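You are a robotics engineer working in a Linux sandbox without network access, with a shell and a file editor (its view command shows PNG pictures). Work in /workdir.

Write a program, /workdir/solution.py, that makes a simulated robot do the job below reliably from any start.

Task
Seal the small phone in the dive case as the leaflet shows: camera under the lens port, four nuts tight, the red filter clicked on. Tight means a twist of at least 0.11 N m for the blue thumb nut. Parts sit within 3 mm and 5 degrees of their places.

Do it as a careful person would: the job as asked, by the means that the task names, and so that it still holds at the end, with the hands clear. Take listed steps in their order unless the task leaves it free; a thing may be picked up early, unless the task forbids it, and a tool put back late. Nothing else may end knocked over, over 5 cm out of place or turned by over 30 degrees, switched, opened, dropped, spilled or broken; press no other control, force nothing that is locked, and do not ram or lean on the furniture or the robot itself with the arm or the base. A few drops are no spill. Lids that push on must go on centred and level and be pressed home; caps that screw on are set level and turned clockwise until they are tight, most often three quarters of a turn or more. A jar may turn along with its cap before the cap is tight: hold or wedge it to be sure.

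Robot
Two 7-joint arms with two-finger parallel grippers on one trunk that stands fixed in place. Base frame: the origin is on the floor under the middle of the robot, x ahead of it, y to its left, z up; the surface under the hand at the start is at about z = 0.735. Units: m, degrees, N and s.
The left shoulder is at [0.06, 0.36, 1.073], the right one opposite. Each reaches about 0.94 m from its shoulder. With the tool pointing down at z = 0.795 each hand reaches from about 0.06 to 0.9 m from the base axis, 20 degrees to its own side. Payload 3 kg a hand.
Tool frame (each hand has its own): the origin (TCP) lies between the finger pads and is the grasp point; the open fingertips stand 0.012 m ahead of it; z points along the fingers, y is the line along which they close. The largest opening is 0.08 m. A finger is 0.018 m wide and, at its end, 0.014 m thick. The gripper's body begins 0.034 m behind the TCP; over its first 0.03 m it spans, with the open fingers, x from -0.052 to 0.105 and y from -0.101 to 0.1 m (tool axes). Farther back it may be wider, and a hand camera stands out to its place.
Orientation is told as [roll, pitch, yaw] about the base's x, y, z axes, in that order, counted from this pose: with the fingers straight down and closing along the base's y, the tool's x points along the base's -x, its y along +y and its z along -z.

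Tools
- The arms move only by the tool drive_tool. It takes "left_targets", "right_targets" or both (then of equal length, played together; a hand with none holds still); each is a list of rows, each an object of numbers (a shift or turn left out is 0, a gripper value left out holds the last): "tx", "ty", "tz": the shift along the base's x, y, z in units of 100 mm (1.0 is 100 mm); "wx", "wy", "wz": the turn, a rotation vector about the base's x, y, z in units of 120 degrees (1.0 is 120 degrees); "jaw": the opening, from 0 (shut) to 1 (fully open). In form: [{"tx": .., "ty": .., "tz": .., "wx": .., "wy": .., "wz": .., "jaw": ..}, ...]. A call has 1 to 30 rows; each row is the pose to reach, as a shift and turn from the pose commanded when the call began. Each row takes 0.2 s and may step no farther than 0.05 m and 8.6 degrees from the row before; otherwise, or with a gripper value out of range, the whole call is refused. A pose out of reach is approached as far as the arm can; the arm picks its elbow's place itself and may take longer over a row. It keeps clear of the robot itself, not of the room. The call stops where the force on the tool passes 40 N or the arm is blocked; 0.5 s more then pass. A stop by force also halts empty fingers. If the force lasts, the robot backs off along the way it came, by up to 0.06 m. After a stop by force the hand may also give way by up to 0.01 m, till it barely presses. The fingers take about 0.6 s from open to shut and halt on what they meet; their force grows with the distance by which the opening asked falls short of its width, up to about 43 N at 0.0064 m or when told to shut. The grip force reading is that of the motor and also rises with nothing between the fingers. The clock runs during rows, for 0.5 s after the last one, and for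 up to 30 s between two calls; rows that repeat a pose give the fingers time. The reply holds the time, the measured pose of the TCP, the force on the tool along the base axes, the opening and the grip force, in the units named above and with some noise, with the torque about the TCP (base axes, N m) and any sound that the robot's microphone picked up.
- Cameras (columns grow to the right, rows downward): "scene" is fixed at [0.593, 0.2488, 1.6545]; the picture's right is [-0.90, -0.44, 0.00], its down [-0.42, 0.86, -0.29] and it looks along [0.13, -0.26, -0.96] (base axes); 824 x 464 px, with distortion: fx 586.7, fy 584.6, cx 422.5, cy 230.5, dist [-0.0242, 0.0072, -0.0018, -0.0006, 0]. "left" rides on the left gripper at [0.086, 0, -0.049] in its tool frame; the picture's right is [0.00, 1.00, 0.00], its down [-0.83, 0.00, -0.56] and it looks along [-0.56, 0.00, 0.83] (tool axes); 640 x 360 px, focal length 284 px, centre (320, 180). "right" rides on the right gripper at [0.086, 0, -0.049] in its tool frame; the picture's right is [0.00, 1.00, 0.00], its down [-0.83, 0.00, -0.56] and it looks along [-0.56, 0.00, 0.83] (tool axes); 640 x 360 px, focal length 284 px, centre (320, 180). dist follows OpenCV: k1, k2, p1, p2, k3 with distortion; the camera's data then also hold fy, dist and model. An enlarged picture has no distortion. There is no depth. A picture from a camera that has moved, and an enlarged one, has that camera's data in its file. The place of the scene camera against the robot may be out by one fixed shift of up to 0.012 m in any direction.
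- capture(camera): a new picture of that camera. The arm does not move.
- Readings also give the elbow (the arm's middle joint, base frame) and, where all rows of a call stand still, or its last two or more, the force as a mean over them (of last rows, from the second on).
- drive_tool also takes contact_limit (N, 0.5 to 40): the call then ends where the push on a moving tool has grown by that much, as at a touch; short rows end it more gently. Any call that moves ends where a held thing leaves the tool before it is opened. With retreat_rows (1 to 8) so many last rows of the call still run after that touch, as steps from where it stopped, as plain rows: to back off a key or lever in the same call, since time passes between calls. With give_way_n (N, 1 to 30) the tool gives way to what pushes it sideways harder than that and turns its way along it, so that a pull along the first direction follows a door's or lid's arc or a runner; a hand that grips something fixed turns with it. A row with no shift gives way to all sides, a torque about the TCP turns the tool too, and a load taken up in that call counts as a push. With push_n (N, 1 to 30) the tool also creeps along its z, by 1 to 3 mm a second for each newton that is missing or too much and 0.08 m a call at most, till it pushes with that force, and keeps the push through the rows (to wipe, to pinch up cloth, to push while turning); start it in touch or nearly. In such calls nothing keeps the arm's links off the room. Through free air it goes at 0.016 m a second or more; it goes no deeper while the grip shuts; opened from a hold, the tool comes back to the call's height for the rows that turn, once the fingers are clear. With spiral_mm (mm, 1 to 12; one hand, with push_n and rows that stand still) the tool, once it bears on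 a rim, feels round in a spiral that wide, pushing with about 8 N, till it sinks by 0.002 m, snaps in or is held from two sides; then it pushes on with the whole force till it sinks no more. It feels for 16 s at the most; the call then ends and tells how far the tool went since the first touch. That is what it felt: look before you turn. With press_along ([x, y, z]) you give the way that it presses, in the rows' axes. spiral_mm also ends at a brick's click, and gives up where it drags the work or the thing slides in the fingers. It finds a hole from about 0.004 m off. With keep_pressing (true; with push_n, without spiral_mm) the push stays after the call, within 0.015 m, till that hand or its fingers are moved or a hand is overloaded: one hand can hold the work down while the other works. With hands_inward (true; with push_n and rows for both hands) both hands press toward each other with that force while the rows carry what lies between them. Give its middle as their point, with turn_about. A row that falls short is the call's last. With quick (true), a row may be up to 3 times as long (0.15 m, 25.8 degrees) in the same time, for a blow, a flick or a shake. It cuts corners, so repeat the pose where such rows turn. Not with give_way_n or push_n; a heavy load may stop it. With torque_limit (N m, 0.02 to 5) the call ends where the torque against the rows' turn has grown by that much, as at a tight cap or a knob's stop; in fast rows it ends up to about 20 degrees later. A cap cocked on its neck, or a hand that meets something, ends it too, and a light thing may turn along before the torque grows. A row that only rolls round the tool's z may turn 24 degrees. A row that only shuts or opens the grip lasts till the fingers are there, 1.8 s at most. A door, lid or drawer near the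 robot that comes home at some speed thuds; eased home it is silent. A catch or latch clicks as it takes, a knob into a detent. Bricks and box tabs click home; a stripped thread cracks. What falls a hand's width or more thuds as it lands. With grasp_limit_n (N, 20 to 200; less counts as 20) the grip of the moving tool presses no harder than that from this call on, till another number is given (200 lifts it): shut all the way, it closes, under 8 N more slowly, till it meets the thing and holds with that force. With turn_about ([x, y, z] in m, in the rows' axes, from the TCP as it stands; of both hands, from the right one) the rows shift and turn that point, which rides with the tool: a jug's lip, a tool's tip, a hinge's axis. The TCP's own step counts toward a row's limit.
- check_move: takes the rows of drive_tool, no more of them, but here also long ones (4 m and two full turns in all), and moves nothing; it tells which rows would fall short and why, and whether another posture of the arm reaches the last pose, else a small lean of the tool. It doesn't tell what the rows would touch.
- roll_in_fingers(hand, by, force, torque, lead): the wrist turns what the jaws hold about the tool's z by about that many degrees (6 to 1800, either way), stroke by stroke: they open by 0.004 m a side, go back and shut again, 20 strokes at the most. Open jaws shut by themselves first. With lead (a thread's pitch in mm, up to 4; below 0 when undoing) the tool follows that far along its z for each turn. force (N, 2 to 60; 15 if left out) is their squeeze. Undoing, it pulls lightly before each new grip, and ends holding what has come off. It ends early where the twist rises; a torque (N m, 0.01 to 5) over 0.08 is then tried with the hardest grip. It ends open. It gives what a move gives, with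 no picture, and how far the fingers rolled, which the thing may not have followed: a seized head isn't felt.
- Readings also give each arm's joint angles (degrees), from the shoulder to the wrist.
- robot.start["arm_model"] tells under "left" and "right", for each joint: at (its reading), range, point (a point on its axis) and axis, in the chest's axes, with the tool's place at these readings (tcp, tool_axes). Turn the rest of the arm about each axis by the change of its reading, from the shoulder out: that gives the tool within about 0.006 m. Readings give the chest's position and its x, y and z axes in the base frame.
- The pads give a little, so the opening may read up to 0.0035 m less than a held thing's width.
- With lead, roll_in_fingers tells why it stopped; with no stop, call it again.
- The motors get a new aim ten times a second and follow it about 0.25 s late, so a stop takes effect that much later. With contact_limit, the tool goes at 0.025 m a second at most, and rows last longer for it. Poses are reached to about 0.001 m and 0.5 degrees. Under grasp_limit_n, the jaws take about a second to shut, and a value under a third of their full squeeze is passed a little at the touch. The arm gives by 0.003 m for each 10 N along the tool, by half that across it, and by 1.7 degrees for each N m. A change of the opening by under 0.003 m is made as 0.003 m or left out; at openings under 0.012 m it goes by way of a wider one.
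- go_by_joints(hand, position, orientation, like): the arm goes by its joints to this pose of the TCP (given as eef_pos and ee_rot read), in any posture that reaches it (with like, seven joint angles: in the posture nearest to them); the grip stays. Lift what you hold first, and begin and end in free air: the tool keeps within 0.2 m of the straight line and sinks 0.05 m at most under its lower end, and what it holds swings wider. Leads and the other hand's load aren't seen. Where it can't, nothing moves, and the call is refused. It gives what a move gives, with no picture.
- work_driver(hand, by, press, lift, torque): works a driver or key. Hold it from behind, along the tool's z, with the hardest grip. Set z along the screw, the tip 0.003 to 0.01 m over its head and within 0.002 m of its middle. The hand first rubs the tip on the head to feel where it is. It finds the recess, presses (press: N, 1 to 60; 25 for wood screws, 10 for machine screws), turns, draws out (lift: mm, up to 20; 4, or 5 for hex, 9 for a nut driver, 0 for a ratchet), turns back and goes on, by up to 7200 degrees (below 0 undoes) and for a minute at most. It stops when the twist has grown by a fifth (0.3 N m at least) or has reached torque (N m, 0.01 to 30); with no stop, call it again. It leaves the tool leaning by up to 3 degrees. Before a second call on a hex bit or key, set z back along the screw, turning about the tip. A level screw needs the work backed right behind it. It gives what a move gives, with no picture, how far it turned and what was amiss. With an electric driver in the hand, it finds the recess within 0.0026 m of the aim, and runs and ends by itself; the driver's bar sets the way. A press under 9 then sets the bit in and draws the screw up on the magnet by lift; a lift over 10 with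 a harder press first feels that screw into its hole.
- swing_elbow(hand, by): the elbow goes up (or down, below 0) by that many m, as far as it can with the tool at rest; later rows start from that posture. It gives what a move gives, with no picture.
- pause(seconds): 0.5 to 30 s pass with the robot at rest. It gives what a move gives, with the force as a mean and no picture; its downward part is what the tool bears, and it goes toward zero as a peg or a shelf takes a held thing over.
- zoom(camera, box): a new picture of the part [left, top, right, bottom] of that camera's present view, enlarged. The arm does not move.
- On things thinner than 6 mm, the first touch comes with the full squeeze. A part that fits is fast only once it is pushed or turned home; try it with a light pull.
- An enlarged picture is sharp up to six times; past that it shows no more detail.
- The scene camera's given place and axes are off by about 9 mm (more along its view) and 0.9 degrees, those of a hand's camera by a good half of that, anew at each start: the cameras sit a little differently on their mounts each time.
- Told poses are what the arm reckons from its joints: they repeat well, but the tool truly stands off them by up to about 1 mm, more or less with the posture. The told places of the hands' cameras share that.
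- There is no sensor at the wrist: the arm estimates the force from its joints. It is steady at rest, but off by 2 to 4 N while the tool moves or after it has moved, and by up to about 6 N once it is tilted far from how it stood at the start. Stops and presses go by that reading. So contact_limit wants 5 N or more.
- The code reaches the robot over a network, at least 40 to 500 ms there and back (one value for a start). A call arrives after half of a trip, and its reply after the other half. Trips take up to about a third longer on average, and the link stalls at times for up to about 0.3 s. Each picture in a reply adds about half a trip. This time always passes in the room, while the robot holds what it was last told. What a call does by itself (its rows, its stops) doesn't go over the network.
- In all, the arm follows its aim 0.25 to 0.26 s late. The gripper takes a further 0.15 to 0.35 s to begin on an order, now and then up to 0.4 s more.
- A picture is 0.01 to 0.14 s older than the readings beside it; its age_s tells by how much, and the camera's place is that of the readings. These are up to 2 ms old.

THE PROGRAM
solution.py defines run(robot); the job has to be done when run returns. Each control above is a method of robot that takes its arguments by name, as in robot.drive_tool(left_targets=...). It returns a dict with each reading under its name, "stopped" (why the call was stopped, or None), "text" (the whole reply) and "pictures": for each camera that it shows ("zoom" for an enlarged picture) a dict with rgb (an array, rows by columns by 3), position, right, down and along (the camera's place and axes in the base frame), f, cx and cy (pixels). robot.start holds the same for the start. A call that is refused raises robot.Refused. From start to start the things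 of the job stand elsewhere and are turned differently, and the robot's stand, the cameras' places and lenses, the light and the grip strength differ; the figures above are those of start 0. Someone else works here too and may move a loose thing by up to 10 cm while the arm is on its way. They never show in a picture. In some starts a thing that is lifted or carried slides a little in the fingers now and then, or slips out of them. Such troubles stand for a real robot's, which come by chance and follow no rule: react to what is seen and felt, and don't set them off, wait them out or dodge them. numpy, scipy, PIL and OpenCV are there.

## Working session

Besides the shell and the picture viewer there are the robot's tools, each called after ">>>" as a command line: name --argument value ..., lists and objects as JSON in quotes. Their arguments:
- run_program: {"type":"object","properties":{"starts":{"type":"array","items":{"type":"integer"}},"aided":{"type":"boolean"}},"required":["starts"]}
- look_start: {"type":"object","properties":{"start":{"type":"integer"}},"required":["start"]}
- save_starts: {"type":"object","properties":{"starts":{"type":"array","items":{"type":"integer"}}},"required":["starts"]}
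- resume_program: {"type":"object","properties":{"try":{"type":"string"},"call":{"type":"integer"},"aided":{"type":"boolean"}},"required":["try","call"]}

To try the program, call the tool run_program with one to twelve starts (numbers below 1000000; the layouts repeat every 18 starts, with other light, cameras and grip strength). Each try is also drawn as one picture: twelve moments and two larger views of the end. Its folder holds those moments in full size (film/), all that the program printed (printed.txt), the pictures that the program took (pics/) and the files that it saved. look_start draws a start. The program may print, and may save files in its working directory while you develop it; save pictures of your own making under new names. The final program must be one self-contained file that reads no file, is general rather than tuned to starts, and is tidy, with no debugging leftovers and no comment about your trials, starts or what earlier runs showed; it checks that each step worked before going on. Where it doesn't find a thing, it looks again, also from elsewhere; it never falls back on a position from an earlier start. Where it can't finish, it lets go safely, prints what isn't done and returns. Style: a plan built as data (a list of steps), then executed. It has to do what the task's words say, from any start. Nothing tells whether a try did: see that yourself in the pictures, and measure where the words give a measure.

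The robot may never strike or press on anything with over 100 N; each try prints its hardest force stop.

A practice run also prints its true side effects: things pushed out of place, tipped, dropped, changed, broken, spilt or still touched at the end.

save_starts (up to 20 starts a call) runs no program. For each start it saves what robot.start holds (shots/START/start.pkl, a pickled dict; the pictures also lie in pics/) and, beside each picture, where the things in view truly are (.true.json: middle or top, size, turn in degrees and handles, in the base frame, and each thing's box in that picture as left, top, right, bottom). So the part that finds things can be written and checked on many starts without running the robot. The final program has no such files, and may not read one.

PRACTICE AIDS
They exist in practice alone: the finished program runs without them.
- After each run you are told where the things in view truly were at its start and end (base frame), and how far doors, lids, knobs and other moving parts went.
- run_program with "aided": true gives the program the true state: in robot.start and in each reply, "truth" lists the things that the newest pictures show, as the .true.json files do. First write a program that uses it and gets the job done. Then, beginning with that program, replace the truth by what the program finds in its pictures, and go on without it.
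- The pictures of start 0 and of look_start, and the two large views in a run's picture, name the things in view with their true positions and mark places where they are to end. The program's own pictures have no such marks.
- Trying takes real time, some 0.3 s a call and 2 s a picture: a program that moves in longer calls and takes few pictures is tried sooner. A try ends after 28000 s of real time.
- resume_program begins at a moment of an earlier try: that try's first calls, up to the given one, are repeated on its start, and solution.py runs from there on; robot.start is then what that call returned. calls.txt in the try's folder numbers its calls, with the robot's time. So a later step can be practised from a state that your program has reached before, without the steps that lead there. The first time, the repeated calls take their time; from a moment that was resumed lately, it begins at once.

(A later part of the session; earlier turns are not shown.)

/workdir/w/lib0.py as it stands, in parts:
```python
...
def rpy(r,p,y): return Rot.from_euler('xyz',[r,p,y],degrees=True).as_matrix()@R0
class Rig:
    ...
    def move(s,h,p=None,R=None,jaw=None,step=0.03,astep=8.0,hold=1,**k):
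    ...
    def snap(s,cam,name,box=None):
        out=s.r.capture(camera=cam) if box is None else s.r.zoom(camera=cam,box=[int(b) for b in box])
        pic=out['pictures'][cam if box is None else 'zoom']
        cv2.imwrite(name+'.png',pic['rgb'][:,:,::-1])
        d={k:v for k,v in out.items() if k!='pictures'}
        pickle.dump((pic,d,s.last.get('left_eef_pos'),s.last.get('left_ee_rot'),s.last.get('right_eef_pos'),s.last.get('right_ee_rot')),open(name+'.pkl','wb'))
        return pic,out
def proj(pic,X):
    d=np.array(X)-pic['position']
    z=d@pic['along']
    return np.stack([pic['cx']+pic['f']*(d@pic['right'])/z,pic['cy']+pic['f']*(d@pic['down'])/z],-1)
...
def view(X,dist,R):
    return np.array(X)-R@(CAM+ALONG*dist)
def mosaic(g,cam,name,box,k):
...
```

View /workdir/w/v.png

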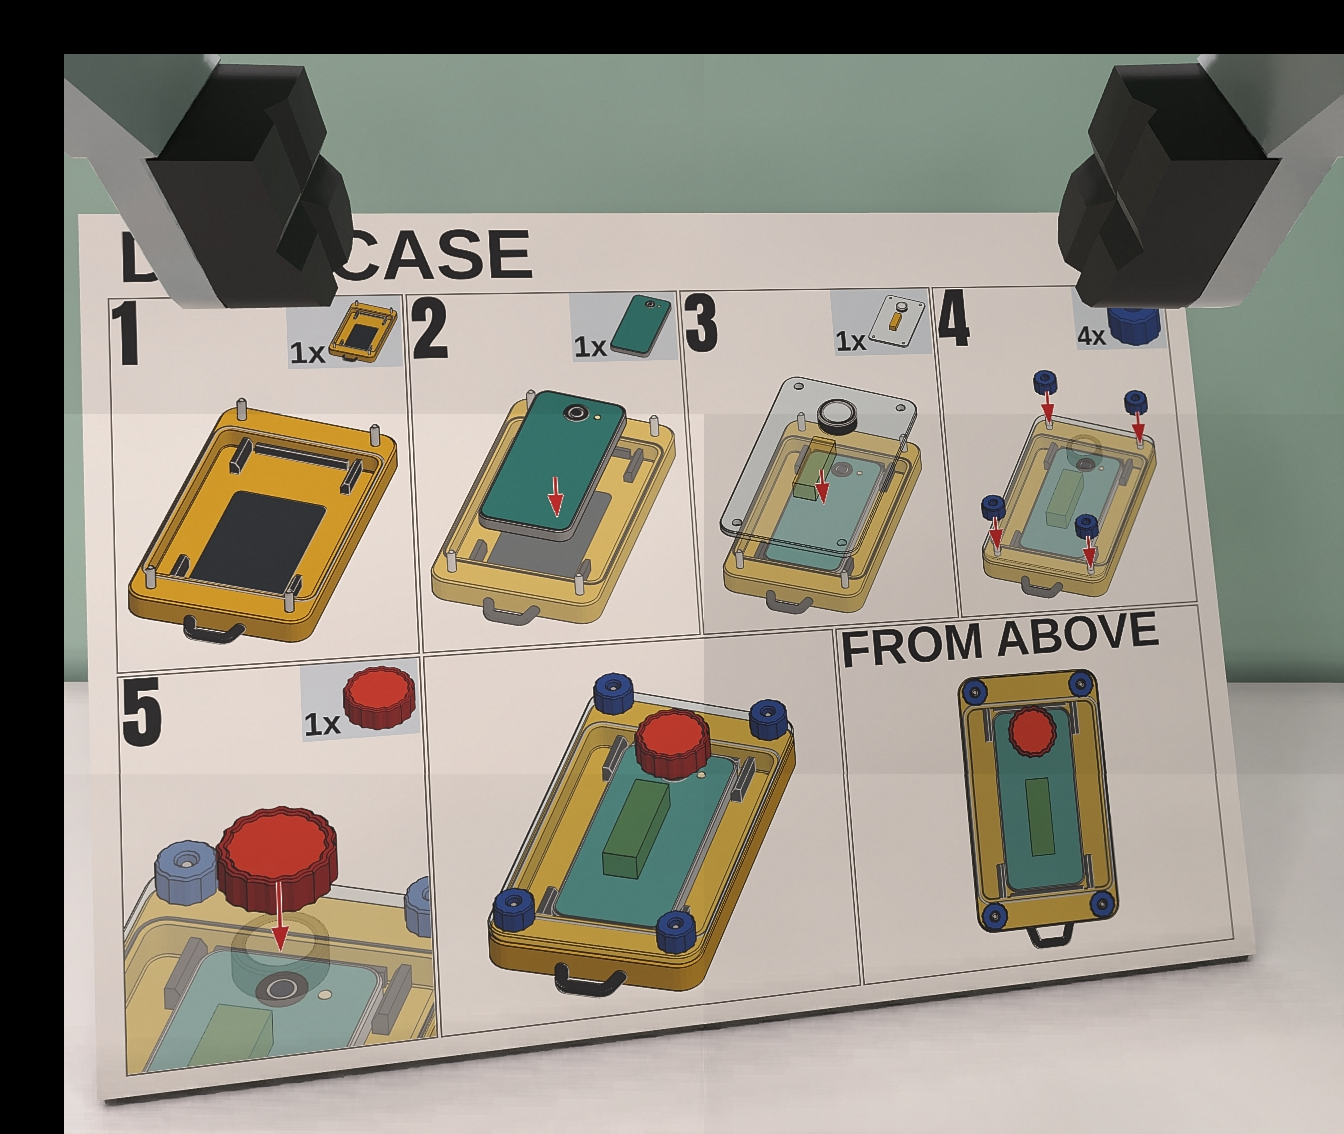

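View /workdir/runs/003_start7/hous.png

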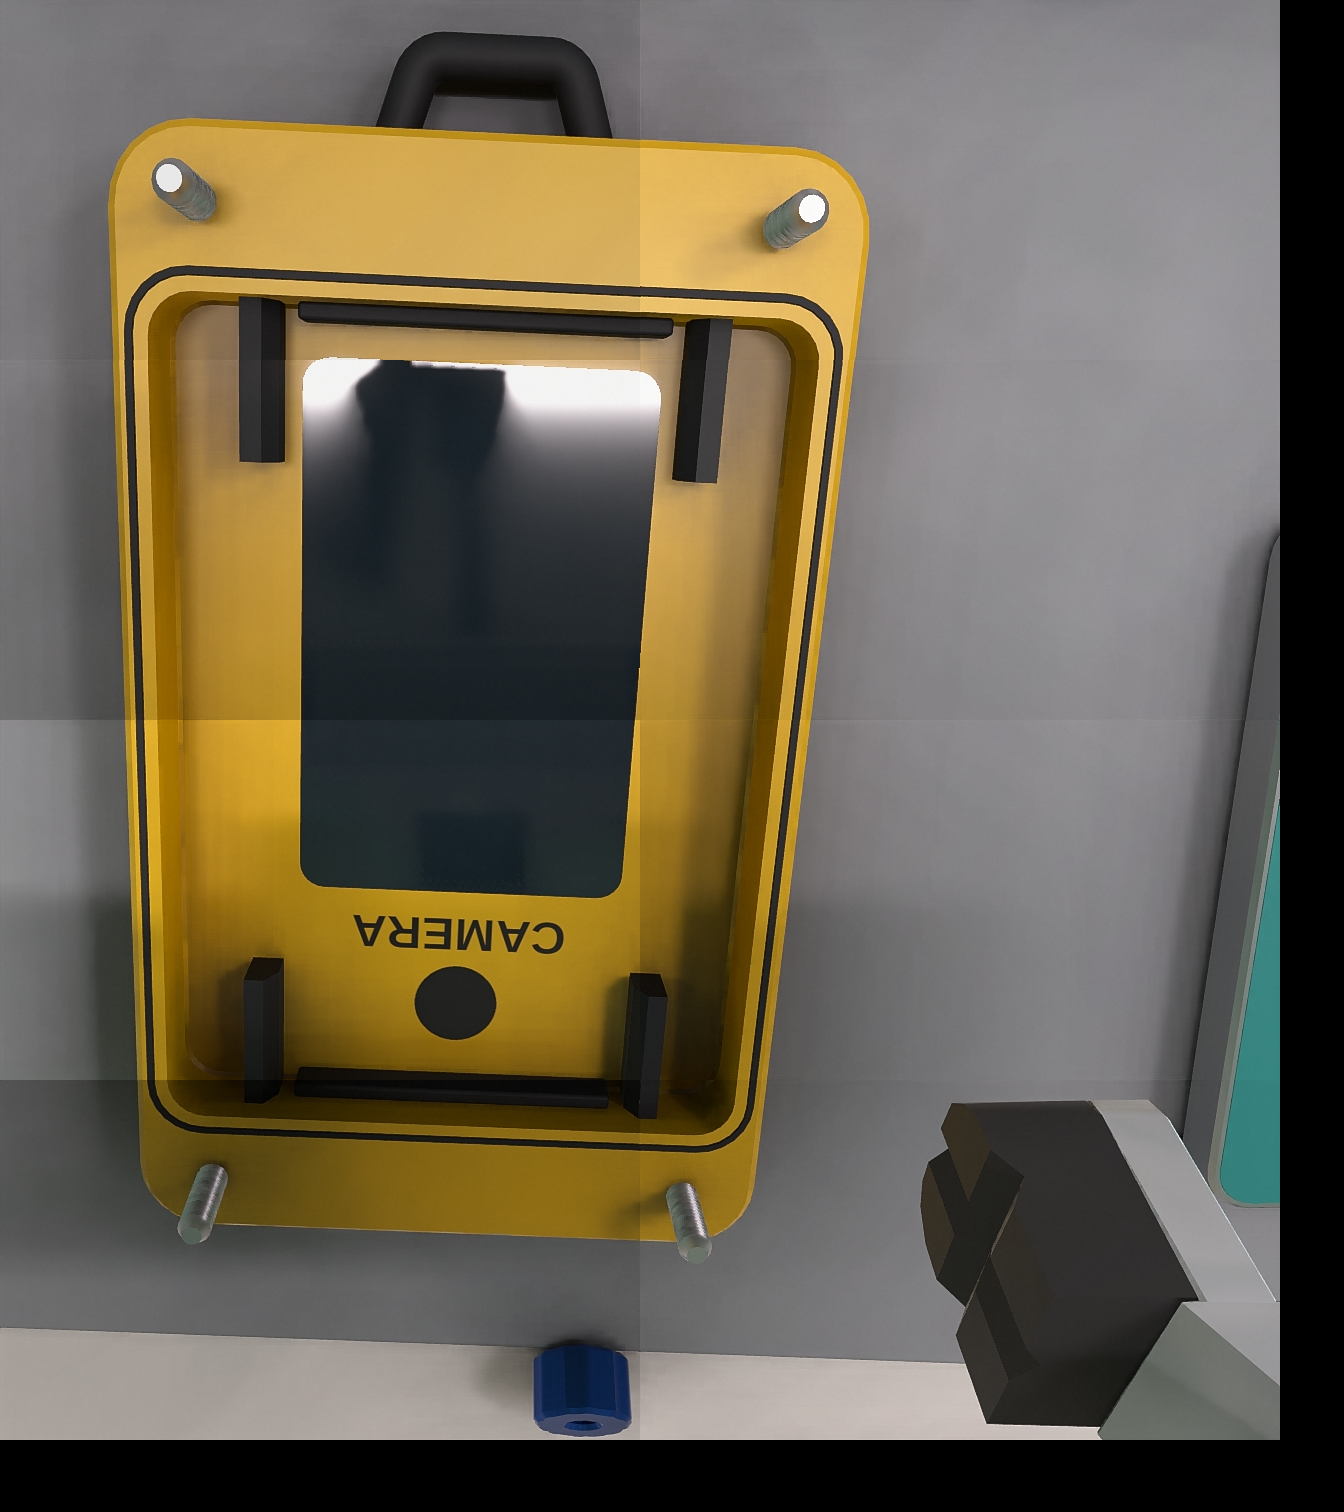

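View /workdir/runs/003_start7/lid.png

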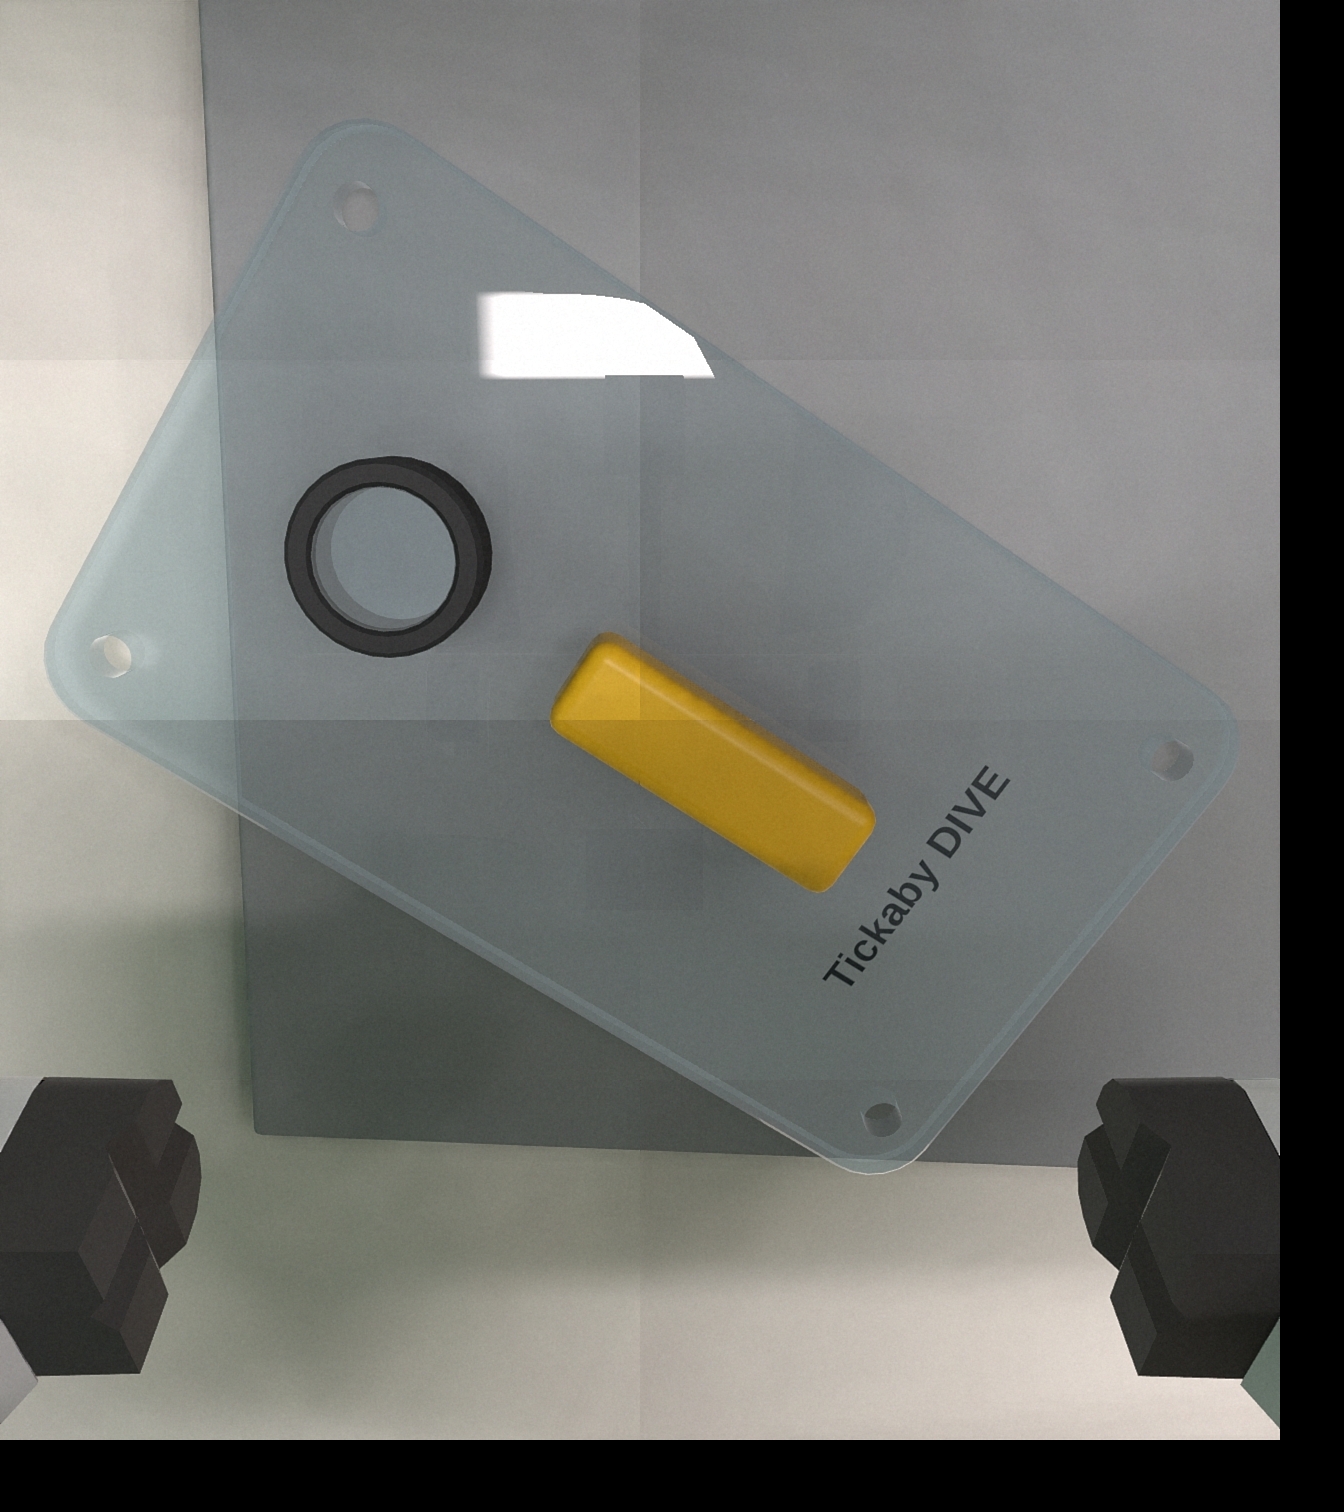

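```bash
cd /workdir; python3 - <<'E'
import pickle
for s in range(18):
    d=pickle.load(open(f'shots/{s}/start.pkl','rb'))
    print(s,d['chest position'],d['arm_model']['left']['point'][0],d['left_ee_rot'],d['right_ee_rot'],d['left_joint angles'],d['pictures']['left']['f'],d['pictures']['right']['f'],d['pictures']['scene']['f'],d['pictures']['scene']['rgb'].shape,d['pictures']['scene'].get('model'), list(d['pictures']['left'].keys())==list(d['pictures']['right'].keys()), 'dist' in d['pictures']['left'])
E
cat w/lib0.py > solution.py; cat >> solution.py <<'E'
def zoomat(g,cam,name,X,k,pic):
    u=proj(pic,X); w,h=640/k,360/k
    l=np.clip(u[0]-w/2,0,640-w); t=np.clip(u[1]-h/2,0,360-h)
    out=g.r.zoom(camera=cam,box=[l,t,l+w,t+h]); z=out['pictures']['zoom']
    cv2.imwrite(name+'.png',z['rgb'][:,:,::-1])
    pickle.dump(([z],{k:v for k,v in g.last.items() if k!='pictures'},out.get('truth')),open(name+'.pkl','wb'))
def run(robot):
    g=Rig(robot)
    T={t['name']:t for t in robot.start['truth']}
    H=np.array(T['dive housing']['centre'])
    g.move('right',[0.45,-0.45,1.05],rpy(0,0,0))
    for i,(p,y,d) in enumerate([(0,0,0.2),(10,-90,0.17),(-20,-90,0.17),(-20,-45,0.2),(25,0,0.2),(0,70,0.17)]):
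        R=rpy(0,p,y)
        out=g.move('left',view(H,d,R),R); print(out['text'][:400])
        pic,_=g.snap('left','a%d'%i)
        c=np.array([[H[0]+a,H[1]+b,z] for a in (-.095,.095) for b in (-.057,.057) for z in (.741,.771)])
        u=proj(pic,c)
        mosaic(g,'left','hous%d'%i,[max(0,u[:,0].min()),max(0,u[:,1].min()),min(640,u[:,0].max()),min(360,u[:,1].max())],3)
    for i,(X,p,y) in enumerate([([0.533,0.072,0.746],20,0),([0.533,0.072,0.746],-15,0),([0.524,0.163,0.747],20,0),([0.524,0.163,0.747],-15,0),([0.681,0.141,0.745],20,0)]):
        R=rpy(0,p,y)
        g.move('left',view(X,0.16,R),R)
        pic,_=g.snap('left','b%d'%i)
        if i<4: zoomat(g,'left','z%d'%i,X,6,pic)
        else: mosaic(g,'left','phone',[240,50,400,310],4)
E
```

```text
0 [0.0001, 0.0001, 1.0731] [0.06, 0.36, 0.0] [0.0, 0.0, 0.0] [0.2, 0.1, -0.3] [4.5, -4.3, 5.2, 127.1, 0.5, 57.2, 9.4] 283.9 283.9 586.7 (464, 824, 3) radial True False
1 [-0.0001, 0.0, 1.073] [0.06, 0.36, 0.0] [0.0, 0.0, 0.0] [0.0, 0.0, 0.0] [15.9, -9.6, 5.2, 130.2, 1.0, 59.4, 20.4] 283.9 283.9 609.7 (464, 824, 3) radial True False
2 [0.0002, 0.0, 1.073] [0.06, 0.36, 0.0] [0.1, 0.1, -0.2] [0.0, 0.0, 0.0] [4.8, -26.5, 5.3, 151.0, 2.7, 55.5, 7.8] 283.9 283.9 590.6 (464, 824, 3) radial True False
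3 [0.0, -0.0, 1.073] [0.06, 0.36, 0.0] [0.0, 0.0, 0.0] [0.0, 0.0, 0.0] [21.5, 2.1, 4.8, 118.1, -0.2, 59.9, 26.4] 283.9 283.9 539.1 (464, 824, 3) radial True False
4 [0.0, -0.0002, 1.073] [0.06, 0.36, 0.0] [0.0, 0.1, 0.0] [0.0, 0.0, 0.0] [11.6, 5.3, 6.0, 124.0, -0.7, 50.8, 18.0] 283.9 283.9 609.7 (464, 824, 3) radial True False
5 [-0.0, -0.0002, 1.0731] [0.06, 0.36, 0.0] [0.0, 0.0, 0.0] [0.0, 0.0, 0.0] [9.1, 10.8, 5.0, 111.4, -1.1, 57.9, 14.6] 283.9 283.9 521.0 (464, 824, 3) radial True False
6 [-0.0002, -0.0001, 1.0731] [0.06, 0.36, 0.0] [0.0, 0.0, 0.0] [0.0, 0.0, 0.0] [12.0, -3.6, 4.9, 132.6, 0.4, 51.0, 16.6] 283.9 283.9 609.7 (464, 824, 3) radial True False
7 [-0.0002, -0.0, 1.0731] [0.06, 0.36, 0.0] [0.0, 0.0, 0.1] [0.0, 0.0, 0.1] [6.3, 13.0, 4.8, 115.3, -1.4, 51.9, 12.0] 283.9 283.9 489.2 (464, 824, 3) radial True False
8 [-0.0002, -0.0002, 1.073] [0.06, 0.36, 0.0] [0.0, 0.0, 0.0] [0.0, 0.0, 0.1] [4.7, -2.2, 2.7, 122.6, 0.1, 59.6, 7.3] 283.9 283.9 609.7 (464, 824, 3) radial True False
9 [-0.0001, -0.0, 1.073] [0.06, 0.36, 0.0] [0.0, 0.0, 0.1] [0.0, -0.1, 0.0] [18.3, 4.7, 4.6, 126.6, -0.5, 48.6, 23.2] 283.9 283.9 507.7 (464, 824, 3) radial True False
10 [-0.0, -0.0, 1.0729] [0.06, 0.36, 0.0] [0.0, 0.1, -0.1] [0.0, 0.0, 0.0] [13.1, -11.6, 5.7, 134.3, 1.4, 57.4, 17.8] 283.9 283.9 552.2 (464, 824, 3) radial True False
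11 [-0.0, -0.0, 1.0731] [0.06, 0.36, 0.0] [0.0, 0.0, 0.0] [0.0, 0.1, 0.0] [11.6, -6.2, 4.8, 123.5, 0.6, 62.7, 16.1] 283.9 283.9 609.7 (464, 824, 3) radial True False
12 [0.0002, 0.0001, 1.0729] [0.06, 0.36, 0.0] [0.0, 0.0, 0.1] [-0.1, 0.0, 0.2] [6.4, 1.6, 2.9, 120.9, -0.1, 57.4, 9.5] 283.9 283.9 609.7 (464, 824, 3) radial True False
13 [0.0, -0.0001, 1.073] [0.06, 0.36, 0.0] [0.0, 0.0, 0.0] [0.0, 0.0, 0.0] [11.0, 7.5, 4.7, 110.2, -0.7, 62.4, 16.0] 283.9 283.9 493.9 (464, 824, 3) radial True False
14 [0.0, -0.0, 1.073] [0.06, 0.36, 0.0] [0.0, 0.0, 0.0] [0.0, 0.0, 0.1] [7.7, 0.2, 4.5, 124.3, 0.0, 55.4, 12.2] 283.9 283.9 535.4 (464, 824, 3) radial True False
15 [-0.0, -0.0001, 1.073] [0.06, 0.36, 0.0] [0.0, 0.0, 0.0] [0.0, 0.0, 0.1] [12.1, 9.6, 7.4, 111.3, -1.4, 59.2, 20.2] 283.9 283.9 468.0 (464, 824, 3) radial True False
16 [-0.0001, -0.0001, 1.0731] [0.06, 0.36, 0.0] [-0.1, 0.0, 0.1] [0.0, 0.0, 0.0] [5.8, 7.1, 4.6, 120.5, -0.6, 52.4, 10.8] 283.9 283.9 566.0 (464, 824, 3) radial True False
17 [-0.0001, -0.0, 1.0731] [0.06, 0.36, 0.0] [0.0, 0.0, 0.0] [-0.1, 0.3, 0.3] [3.0, -0.3, 2.3, 123.0, 0.0, 57.3, 5.4] 283.9 283.9 482.2 (464, 824, 3) radial True False
```

>>> run_program --starts '[7]' --aided true

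```text
start 7: the program ran to its end; ended at 35 s after 61 calls; force stops 0; side effects: none; picture: runs/004_start7/film.png
truly, at the start (base frame, m): dive housing middle [0.65, -0.011, 0.756], turned -93.0 degrees; small teal phone middle [0.681, 0.141, 0.745], turned 91.0 degrees; clear housing lid middle [0.686, -0.207, 0.75], turned 147.0 degrees; blue thumb nut middle [0.533, 0.072, 0.746], turned 127.0 degrees; blue thumb nut middle [0.512, 0.031, 0.746], turned 70.0 degrees; blue thumb nut middle [0.526, 0.232, 0.746], turned 157.0 degrees; blue thumb nut middle [0.784, 0.01, 0.744], turned -109.0 degrees; red lens filter middle [0.524, 0.163, 0.747], turned 35.0 degrees; dive case board middle [0.642, -0.01, 0.738], turned -93.0 degrees; dive case leaflet middle [0.941, -0.022, 0.868], turned -82.0 degrees
truly, at the end (base frame, m): dive housing middle [0.65, -0.011, 0.756], turned -93.0 degrees; small teal phone middle [0.681, 0.141, 0.745], turned 91.0 degrees; clear housing lid middle [0.686, -0.207, 0.75], turned 147.0 degrees; blue thumb nut middle [0.533, 0.072, 0.746], turned 127.0 degrees; blue thumb nut middle [0.512, 0.031, 0.746], turned 70.0 degrees; blue thumb nut middle [0.526, 0.232, 0.746], turned 157.0 degrees; blue thumb nut middle [0.784, 0.01, 0.744], turned -109.0 degrees; red lens filter middle [0.524, 0.163, 0.747], turned 35.0 degrees; dive case board middle [0.642, -0.01, 0.738], turned -93.0 degrees; dive case leaflet middle [0.941, -0.022, 0.868], turned -82.0 degrees
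, (851.7, -32.9, 303.6, [-0.0049, -0.4114, -0.9114]), (851.4, 607.0, -56.3, [-0.0048, -0.4115, -0.9114])]
time_s: 11.9
left_eef_pos: [0.6501, 0.029, 0.8392]
left_ee_rot: [0.0, -20.0, -89.8]
left_ft_force: [2.0, -0.5, 1.2]
left_moment: [0.12, 0.08, -0.18]
left_finger_gap: 0.08
left_grip_force: 0.0
left_joint angles: [-6.3, 44.0, 35.7, 104.7, -10.1, 30.5, -61.9]
left_elbow: [0.3311, 0.342, 1.254]
right_eef_pos: [0.4502, -0.4499, 1.0501]
right_ee_rot: [0.0, 0.0, 0.1]
right_ft_force: [-1.3, 0.2, -0.1]
rig
hous2 [(851.7, 703.0, 301.8, [0.0005, -0.8111, -0.5849]), (851.7, 63.1, 301.8, [0.0004, -0.811, -0.585]), (851.7, -320.0, 301.8, [0.0004, -0.811, -0.585])]
time_s: 15.0
left_eef_pos: [0.6041, 0.0344, 0.8558]
left_ee_rot: [0.0, -20.1, -45.0]
left_ft_force: [0.6, -2.2, 0.5]
left_moment: [0.32, 0.12, -0.01]
left_finger_gap: 0.08
left_grip_force: 0.1
left_joint angles: [15.0, 28.8, 14.8, 122.4, -5.0, 10.5, -13.4]
left_elbow: [0.2691, 0.2819, 1.3123]
right_eef_pos: [0.45, -0.4504, 1.05]
right_ee_rot: [0.0, 0.0, 0.1]
right_ft_force: [0.0, 0.3, -0.7]
right_
hous3 [(851.7, 537.6, 520.5, [0.5718, -0.5744, -0.5858]), (851.7, -102.2, 520.5, [0.5717, -0.5745, -0.5858]), (851.7, 537.6, 160.5, [0.5716, -0.5745, -0.5859])]
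time_s: 18.5
left_eef_pos: [0.6742, -0.0103, 0.8721]
left_ee_rot: [-0.1, 25.2, 0.0]
left_ft_force: [-1.2, 0.2, 0.4]
left_moment: [0.19, -0.09, -0.01]
left_finger_gap: 0.08
left_grip_force: 0.1
left_joint angles: [24.9, 65.4, 6.6, 42.4, 5.9, 94.6, 28.1]
left_elbow: [0.3481, 0.216, 1.1299]
right_eef_pos: [0.4501, -0.4503, 1.0502]
right_ee_rot: [0.0, 0.0, 0.1]
right_ft_force: [0.2, -0.3, 0.6]
right_m
hous4 [(851.7, 287.4, 449.4, [0.1557, -0.0016, -0.9878]), (851.7, 287.4, 89.4, [0.1557, -0.0017, -0.9878]), (851.8, 287.4, -180.1, [0.1558, -0.0018, -0.9878])]
time_s: 21.9
left_eef_pos: [0.6477, -0.0208, 0.8483]
left_ee_rot: [0.3, 0.1, 69.8]
left_ft_force: [1.2, -0.2, 1.1]
left_moment: [-0.01, 0.1, -0.22]
left_finger_gap: 0.08
left_grip_force: 0.0
left_joint angles: [41.2, 42.6, -10.0, 89.9, 9.2, 48.5, 97.5]
left_elbow: [0.2749, 0.19, 1.2507]
right_eef_pos: [0.45, -0.4503, 1.0501]
right_ee_rot: [0.0, 0.0, 0.1]
right_ft_force: [-1.8, 0.5, -0.2]
right_mom
hous5 [(851.7, 631.2, 506.1, [0.1884, 0.5283, -0.828]), (851.4, -8.7, 506.0, [0.1885, 0.5281, -0.828]), (851.7, 631.2, 146.1, [0.1885, 0.5281, -0.8281])]
phone [(1135.6, 320.0, 520.0, [0.2424, 0.0017, -0.9702]), (1135.6, 320.0, 160.0, [0.2427, 0.0018, -0.9701]), (1135.6, 320.0, -200.0, [0.2429, 0.0018, -0.97])]
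```

>>> look_start --start 17

```text
time_s: 0.0
left_eef_pos: [0.5939, 0.31, 1.0443]
left_ee_rot: [0.0, 0.0, 0.0]
left_ft_force: [0.0, 0.0, 0.0]
left_moment: [0.0, 0.0, 0.0]
left_finger_gap: 0.08
left_grip_force: 0.1
left_joint angles: [3.0, -0.3, 2.3, 123.0, 0.0, 57.3, 5.4]
left_elbow: [0.1401, 0.352, 1.3889]
right_eef_pos: [0.6392, -0.249, 1.046]
right_ee_rot: [-0.1, 0.3, 0.3]
right_ft_force: [0.0, 0.0, 0.0]
right_moment: [0.0, 0.0, 0.0]
right_finger_gap: 0.08
right_grip_force: 0.0
right_joint angles: [6.3, 8.6, 4.7, 111.3, -0.8, 60.4, 11.1]
right_elbow: [0.1869, -0.3391, 1.3729]
chest position: [-0.0001, -0.0, 1.0731]
chest axes: [[1.0, 0.0004, 0.0], [-0.0004, 1.0, 0.0], [0.0, 0.0, 1.0]]
pictures: runs/005_start17/pics/000_scene.png, runs/005_start17/pics/000_right.png, runs/005_start17/pics/000_left.png
```

```bash
cd /workdir/runs/004_start7; cat > /workdir/w/tile.py <<'E'
import cv2,numpy as np,sys
n=int(sys.argv[1]); w=int(sys.argv[2]); fs=sys.argv[3:]
a=[cv2.imread(f) for f in fs]
h=max(int(x.shape[0]*w/x.shape[1]) for x in a)
b=[]
for x,f in zip(a,fs):
    y=cv2.resize(x,(w,int(x.shape[0]*w/x.shape[1])),interpolation=cv2.INTER_AREA); z=np.zeros((h,w,3),np.uint8); z[:y.shape[0]]=y
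    cv2.putText(z,f.split('/')[-1][:-4],(4,14),0,0.45,(255,0,255),1); b.append(z)
while len(b)%n: b.append(np.zeros_like(b[0]))
cv2.imwrite('/workdir/w/v.png',np.vstack([np.hstack(b[i:i+n]) for i in range(0,len(b),n)]))
E
python3 /workdir/w/tile.py 2 640 z0.png z1.png z2.png z3.png ../005_start17/pics/000_left.png ../005_start17/pics/000_scene.png
```

```text
(no output)
```

View /workdir/w/v.png

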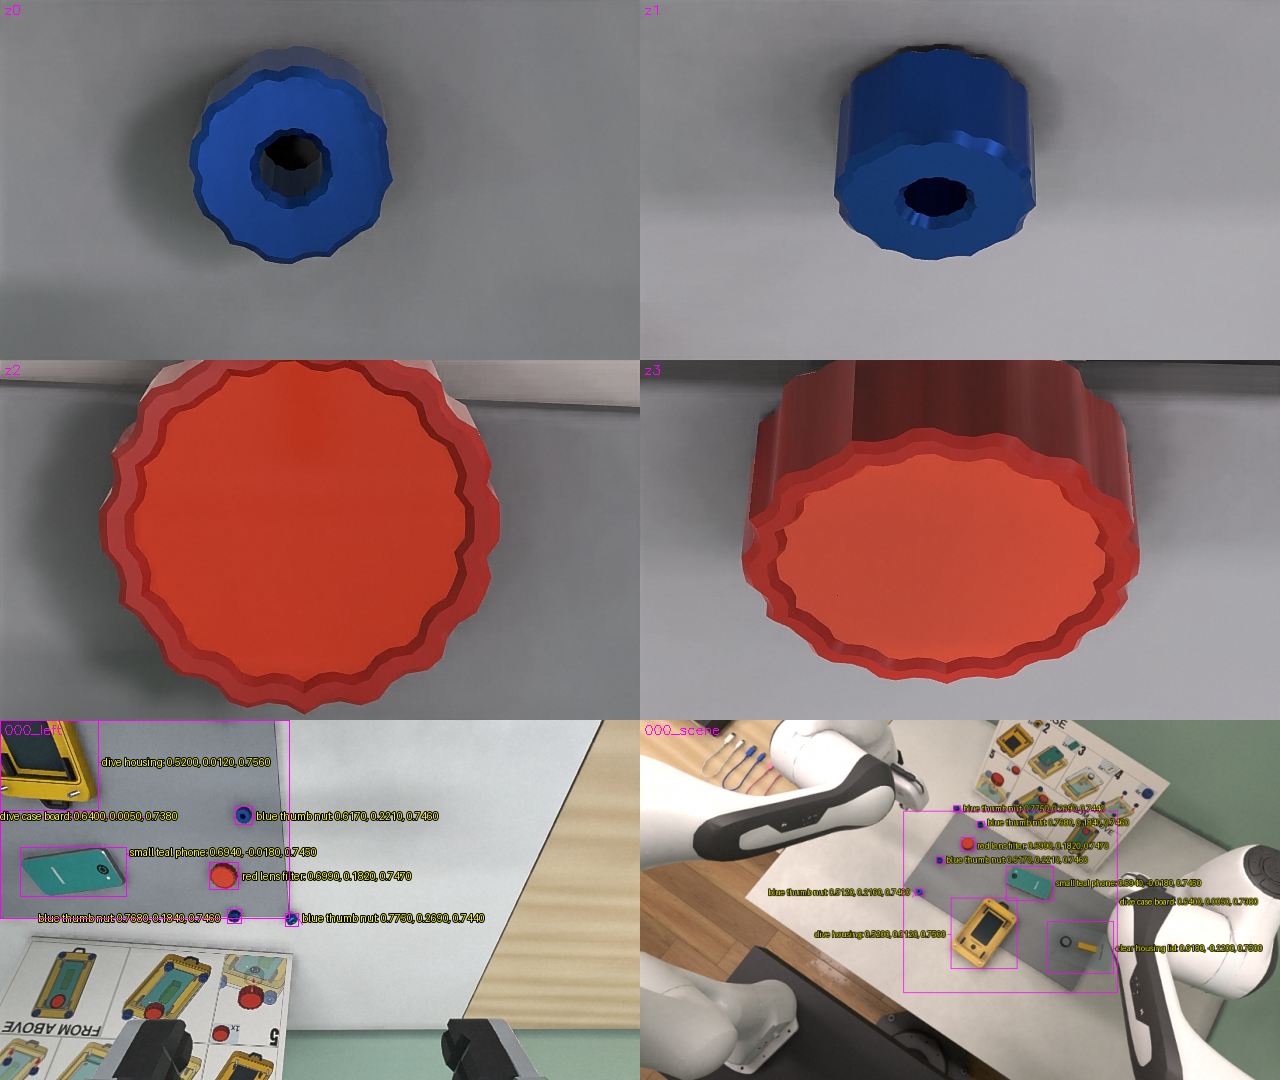

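View /workdir/runs/004_start7/hous2.png

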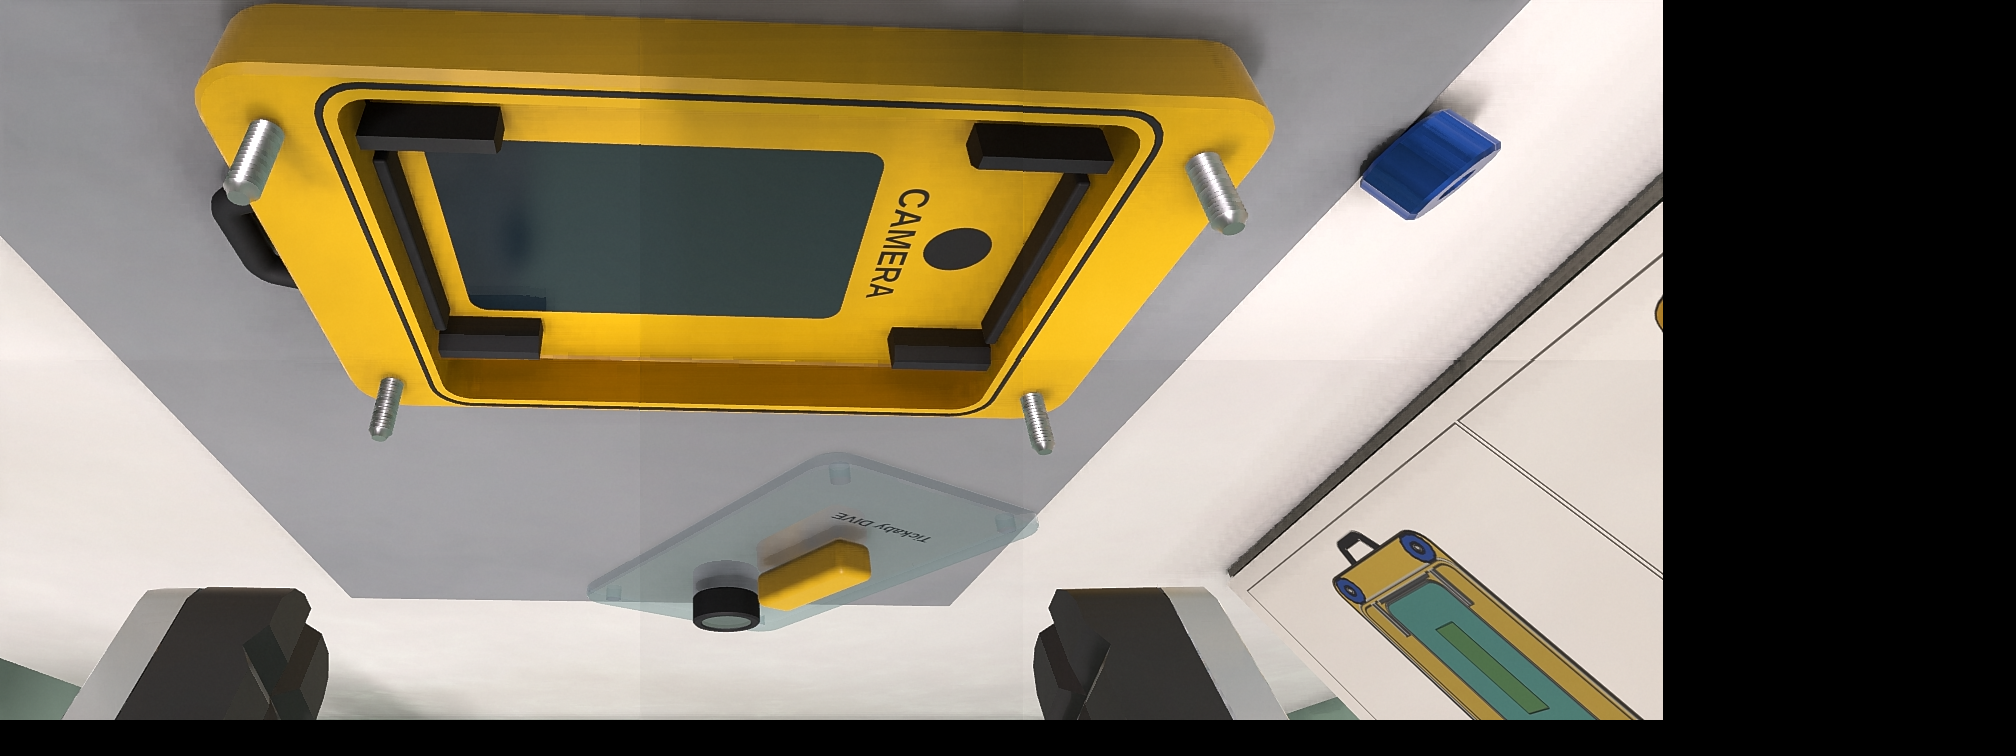

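```bash
cd /workdir; cat > w/ba.py <<'E'
import pickle,numpy as np,cv2,sys
from scipy.spatial.transform import Rotation as Rot
def load(f):
    t=pickle.load(open(f,'rb'))[0]
    f0=t[0]['f']
    ox=min(-a['cx']*f0/a['f'] for a in t); oy=min(-a['cy']*f0/a['f'] for a in t)
    im=cv2.imread(f[:-4]+'.png')[:,:,::-1]
    if len(t)==1: return t[0]
    d=dict(t[0]); d.update(rgb=im,cx=-ox,cy=-oy)
    for k in ('position','right','down','along'): d[k]=np.mean([a[k] for a in t],0)
    return d
def rect(pic,c,yaw,z,ext=(0.1,0.06),res=1e-4,corr=None):
    a=np.radians(yaw); u=np.array([np.cos(a),np.sin(a),0]); v=np.array([-np.sin(a),np.cos(a),0])
    xs=np.arange(-ext[0],ext[0],res); ys=np.arange(ext[1],-ext[1],-res)
    X=np.array([c[0],c[1],z])+xs[None,:,None]*u+ys[:,None,None]*v
    d=X-pic['position']; zz=d@pic['along']
    return cv2.remap(pic['rgb'],(pic['cx']+pic['f']*(d@pic['right'])/zz).astype('f'),(pic['cy']+pic['f']*(d@pic['down'])/zz).astype('f'),cv2.INTER_LINEAR)
if __name__=='__main__':
    p=load('runs/003_start7/hous.pkl')
    im=rect(p,[0.6575,-0.0114],-3,0.757)
    im=np.ascontiguousarray(im[:,:,::-1])
    for i in range(0,2000,100): cv2.line(im,(i,0),(i,1200),(255,0,255),1); cv2.putText(im,str((i-1000)//10),(i+2,14),0,.5,(255,0,255),1)
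    for i in range(0,1200,100): cv2.line(im,(0,i),(2000,i),(255,0,255),1); cv2.putText(im,str((600-i)//10),(2,i+14),0,.5,(255,0,255),1)
    cv2.imwrite('w/v.png',im)
E
python3 w/ba.py
```

```text
(no output)
```

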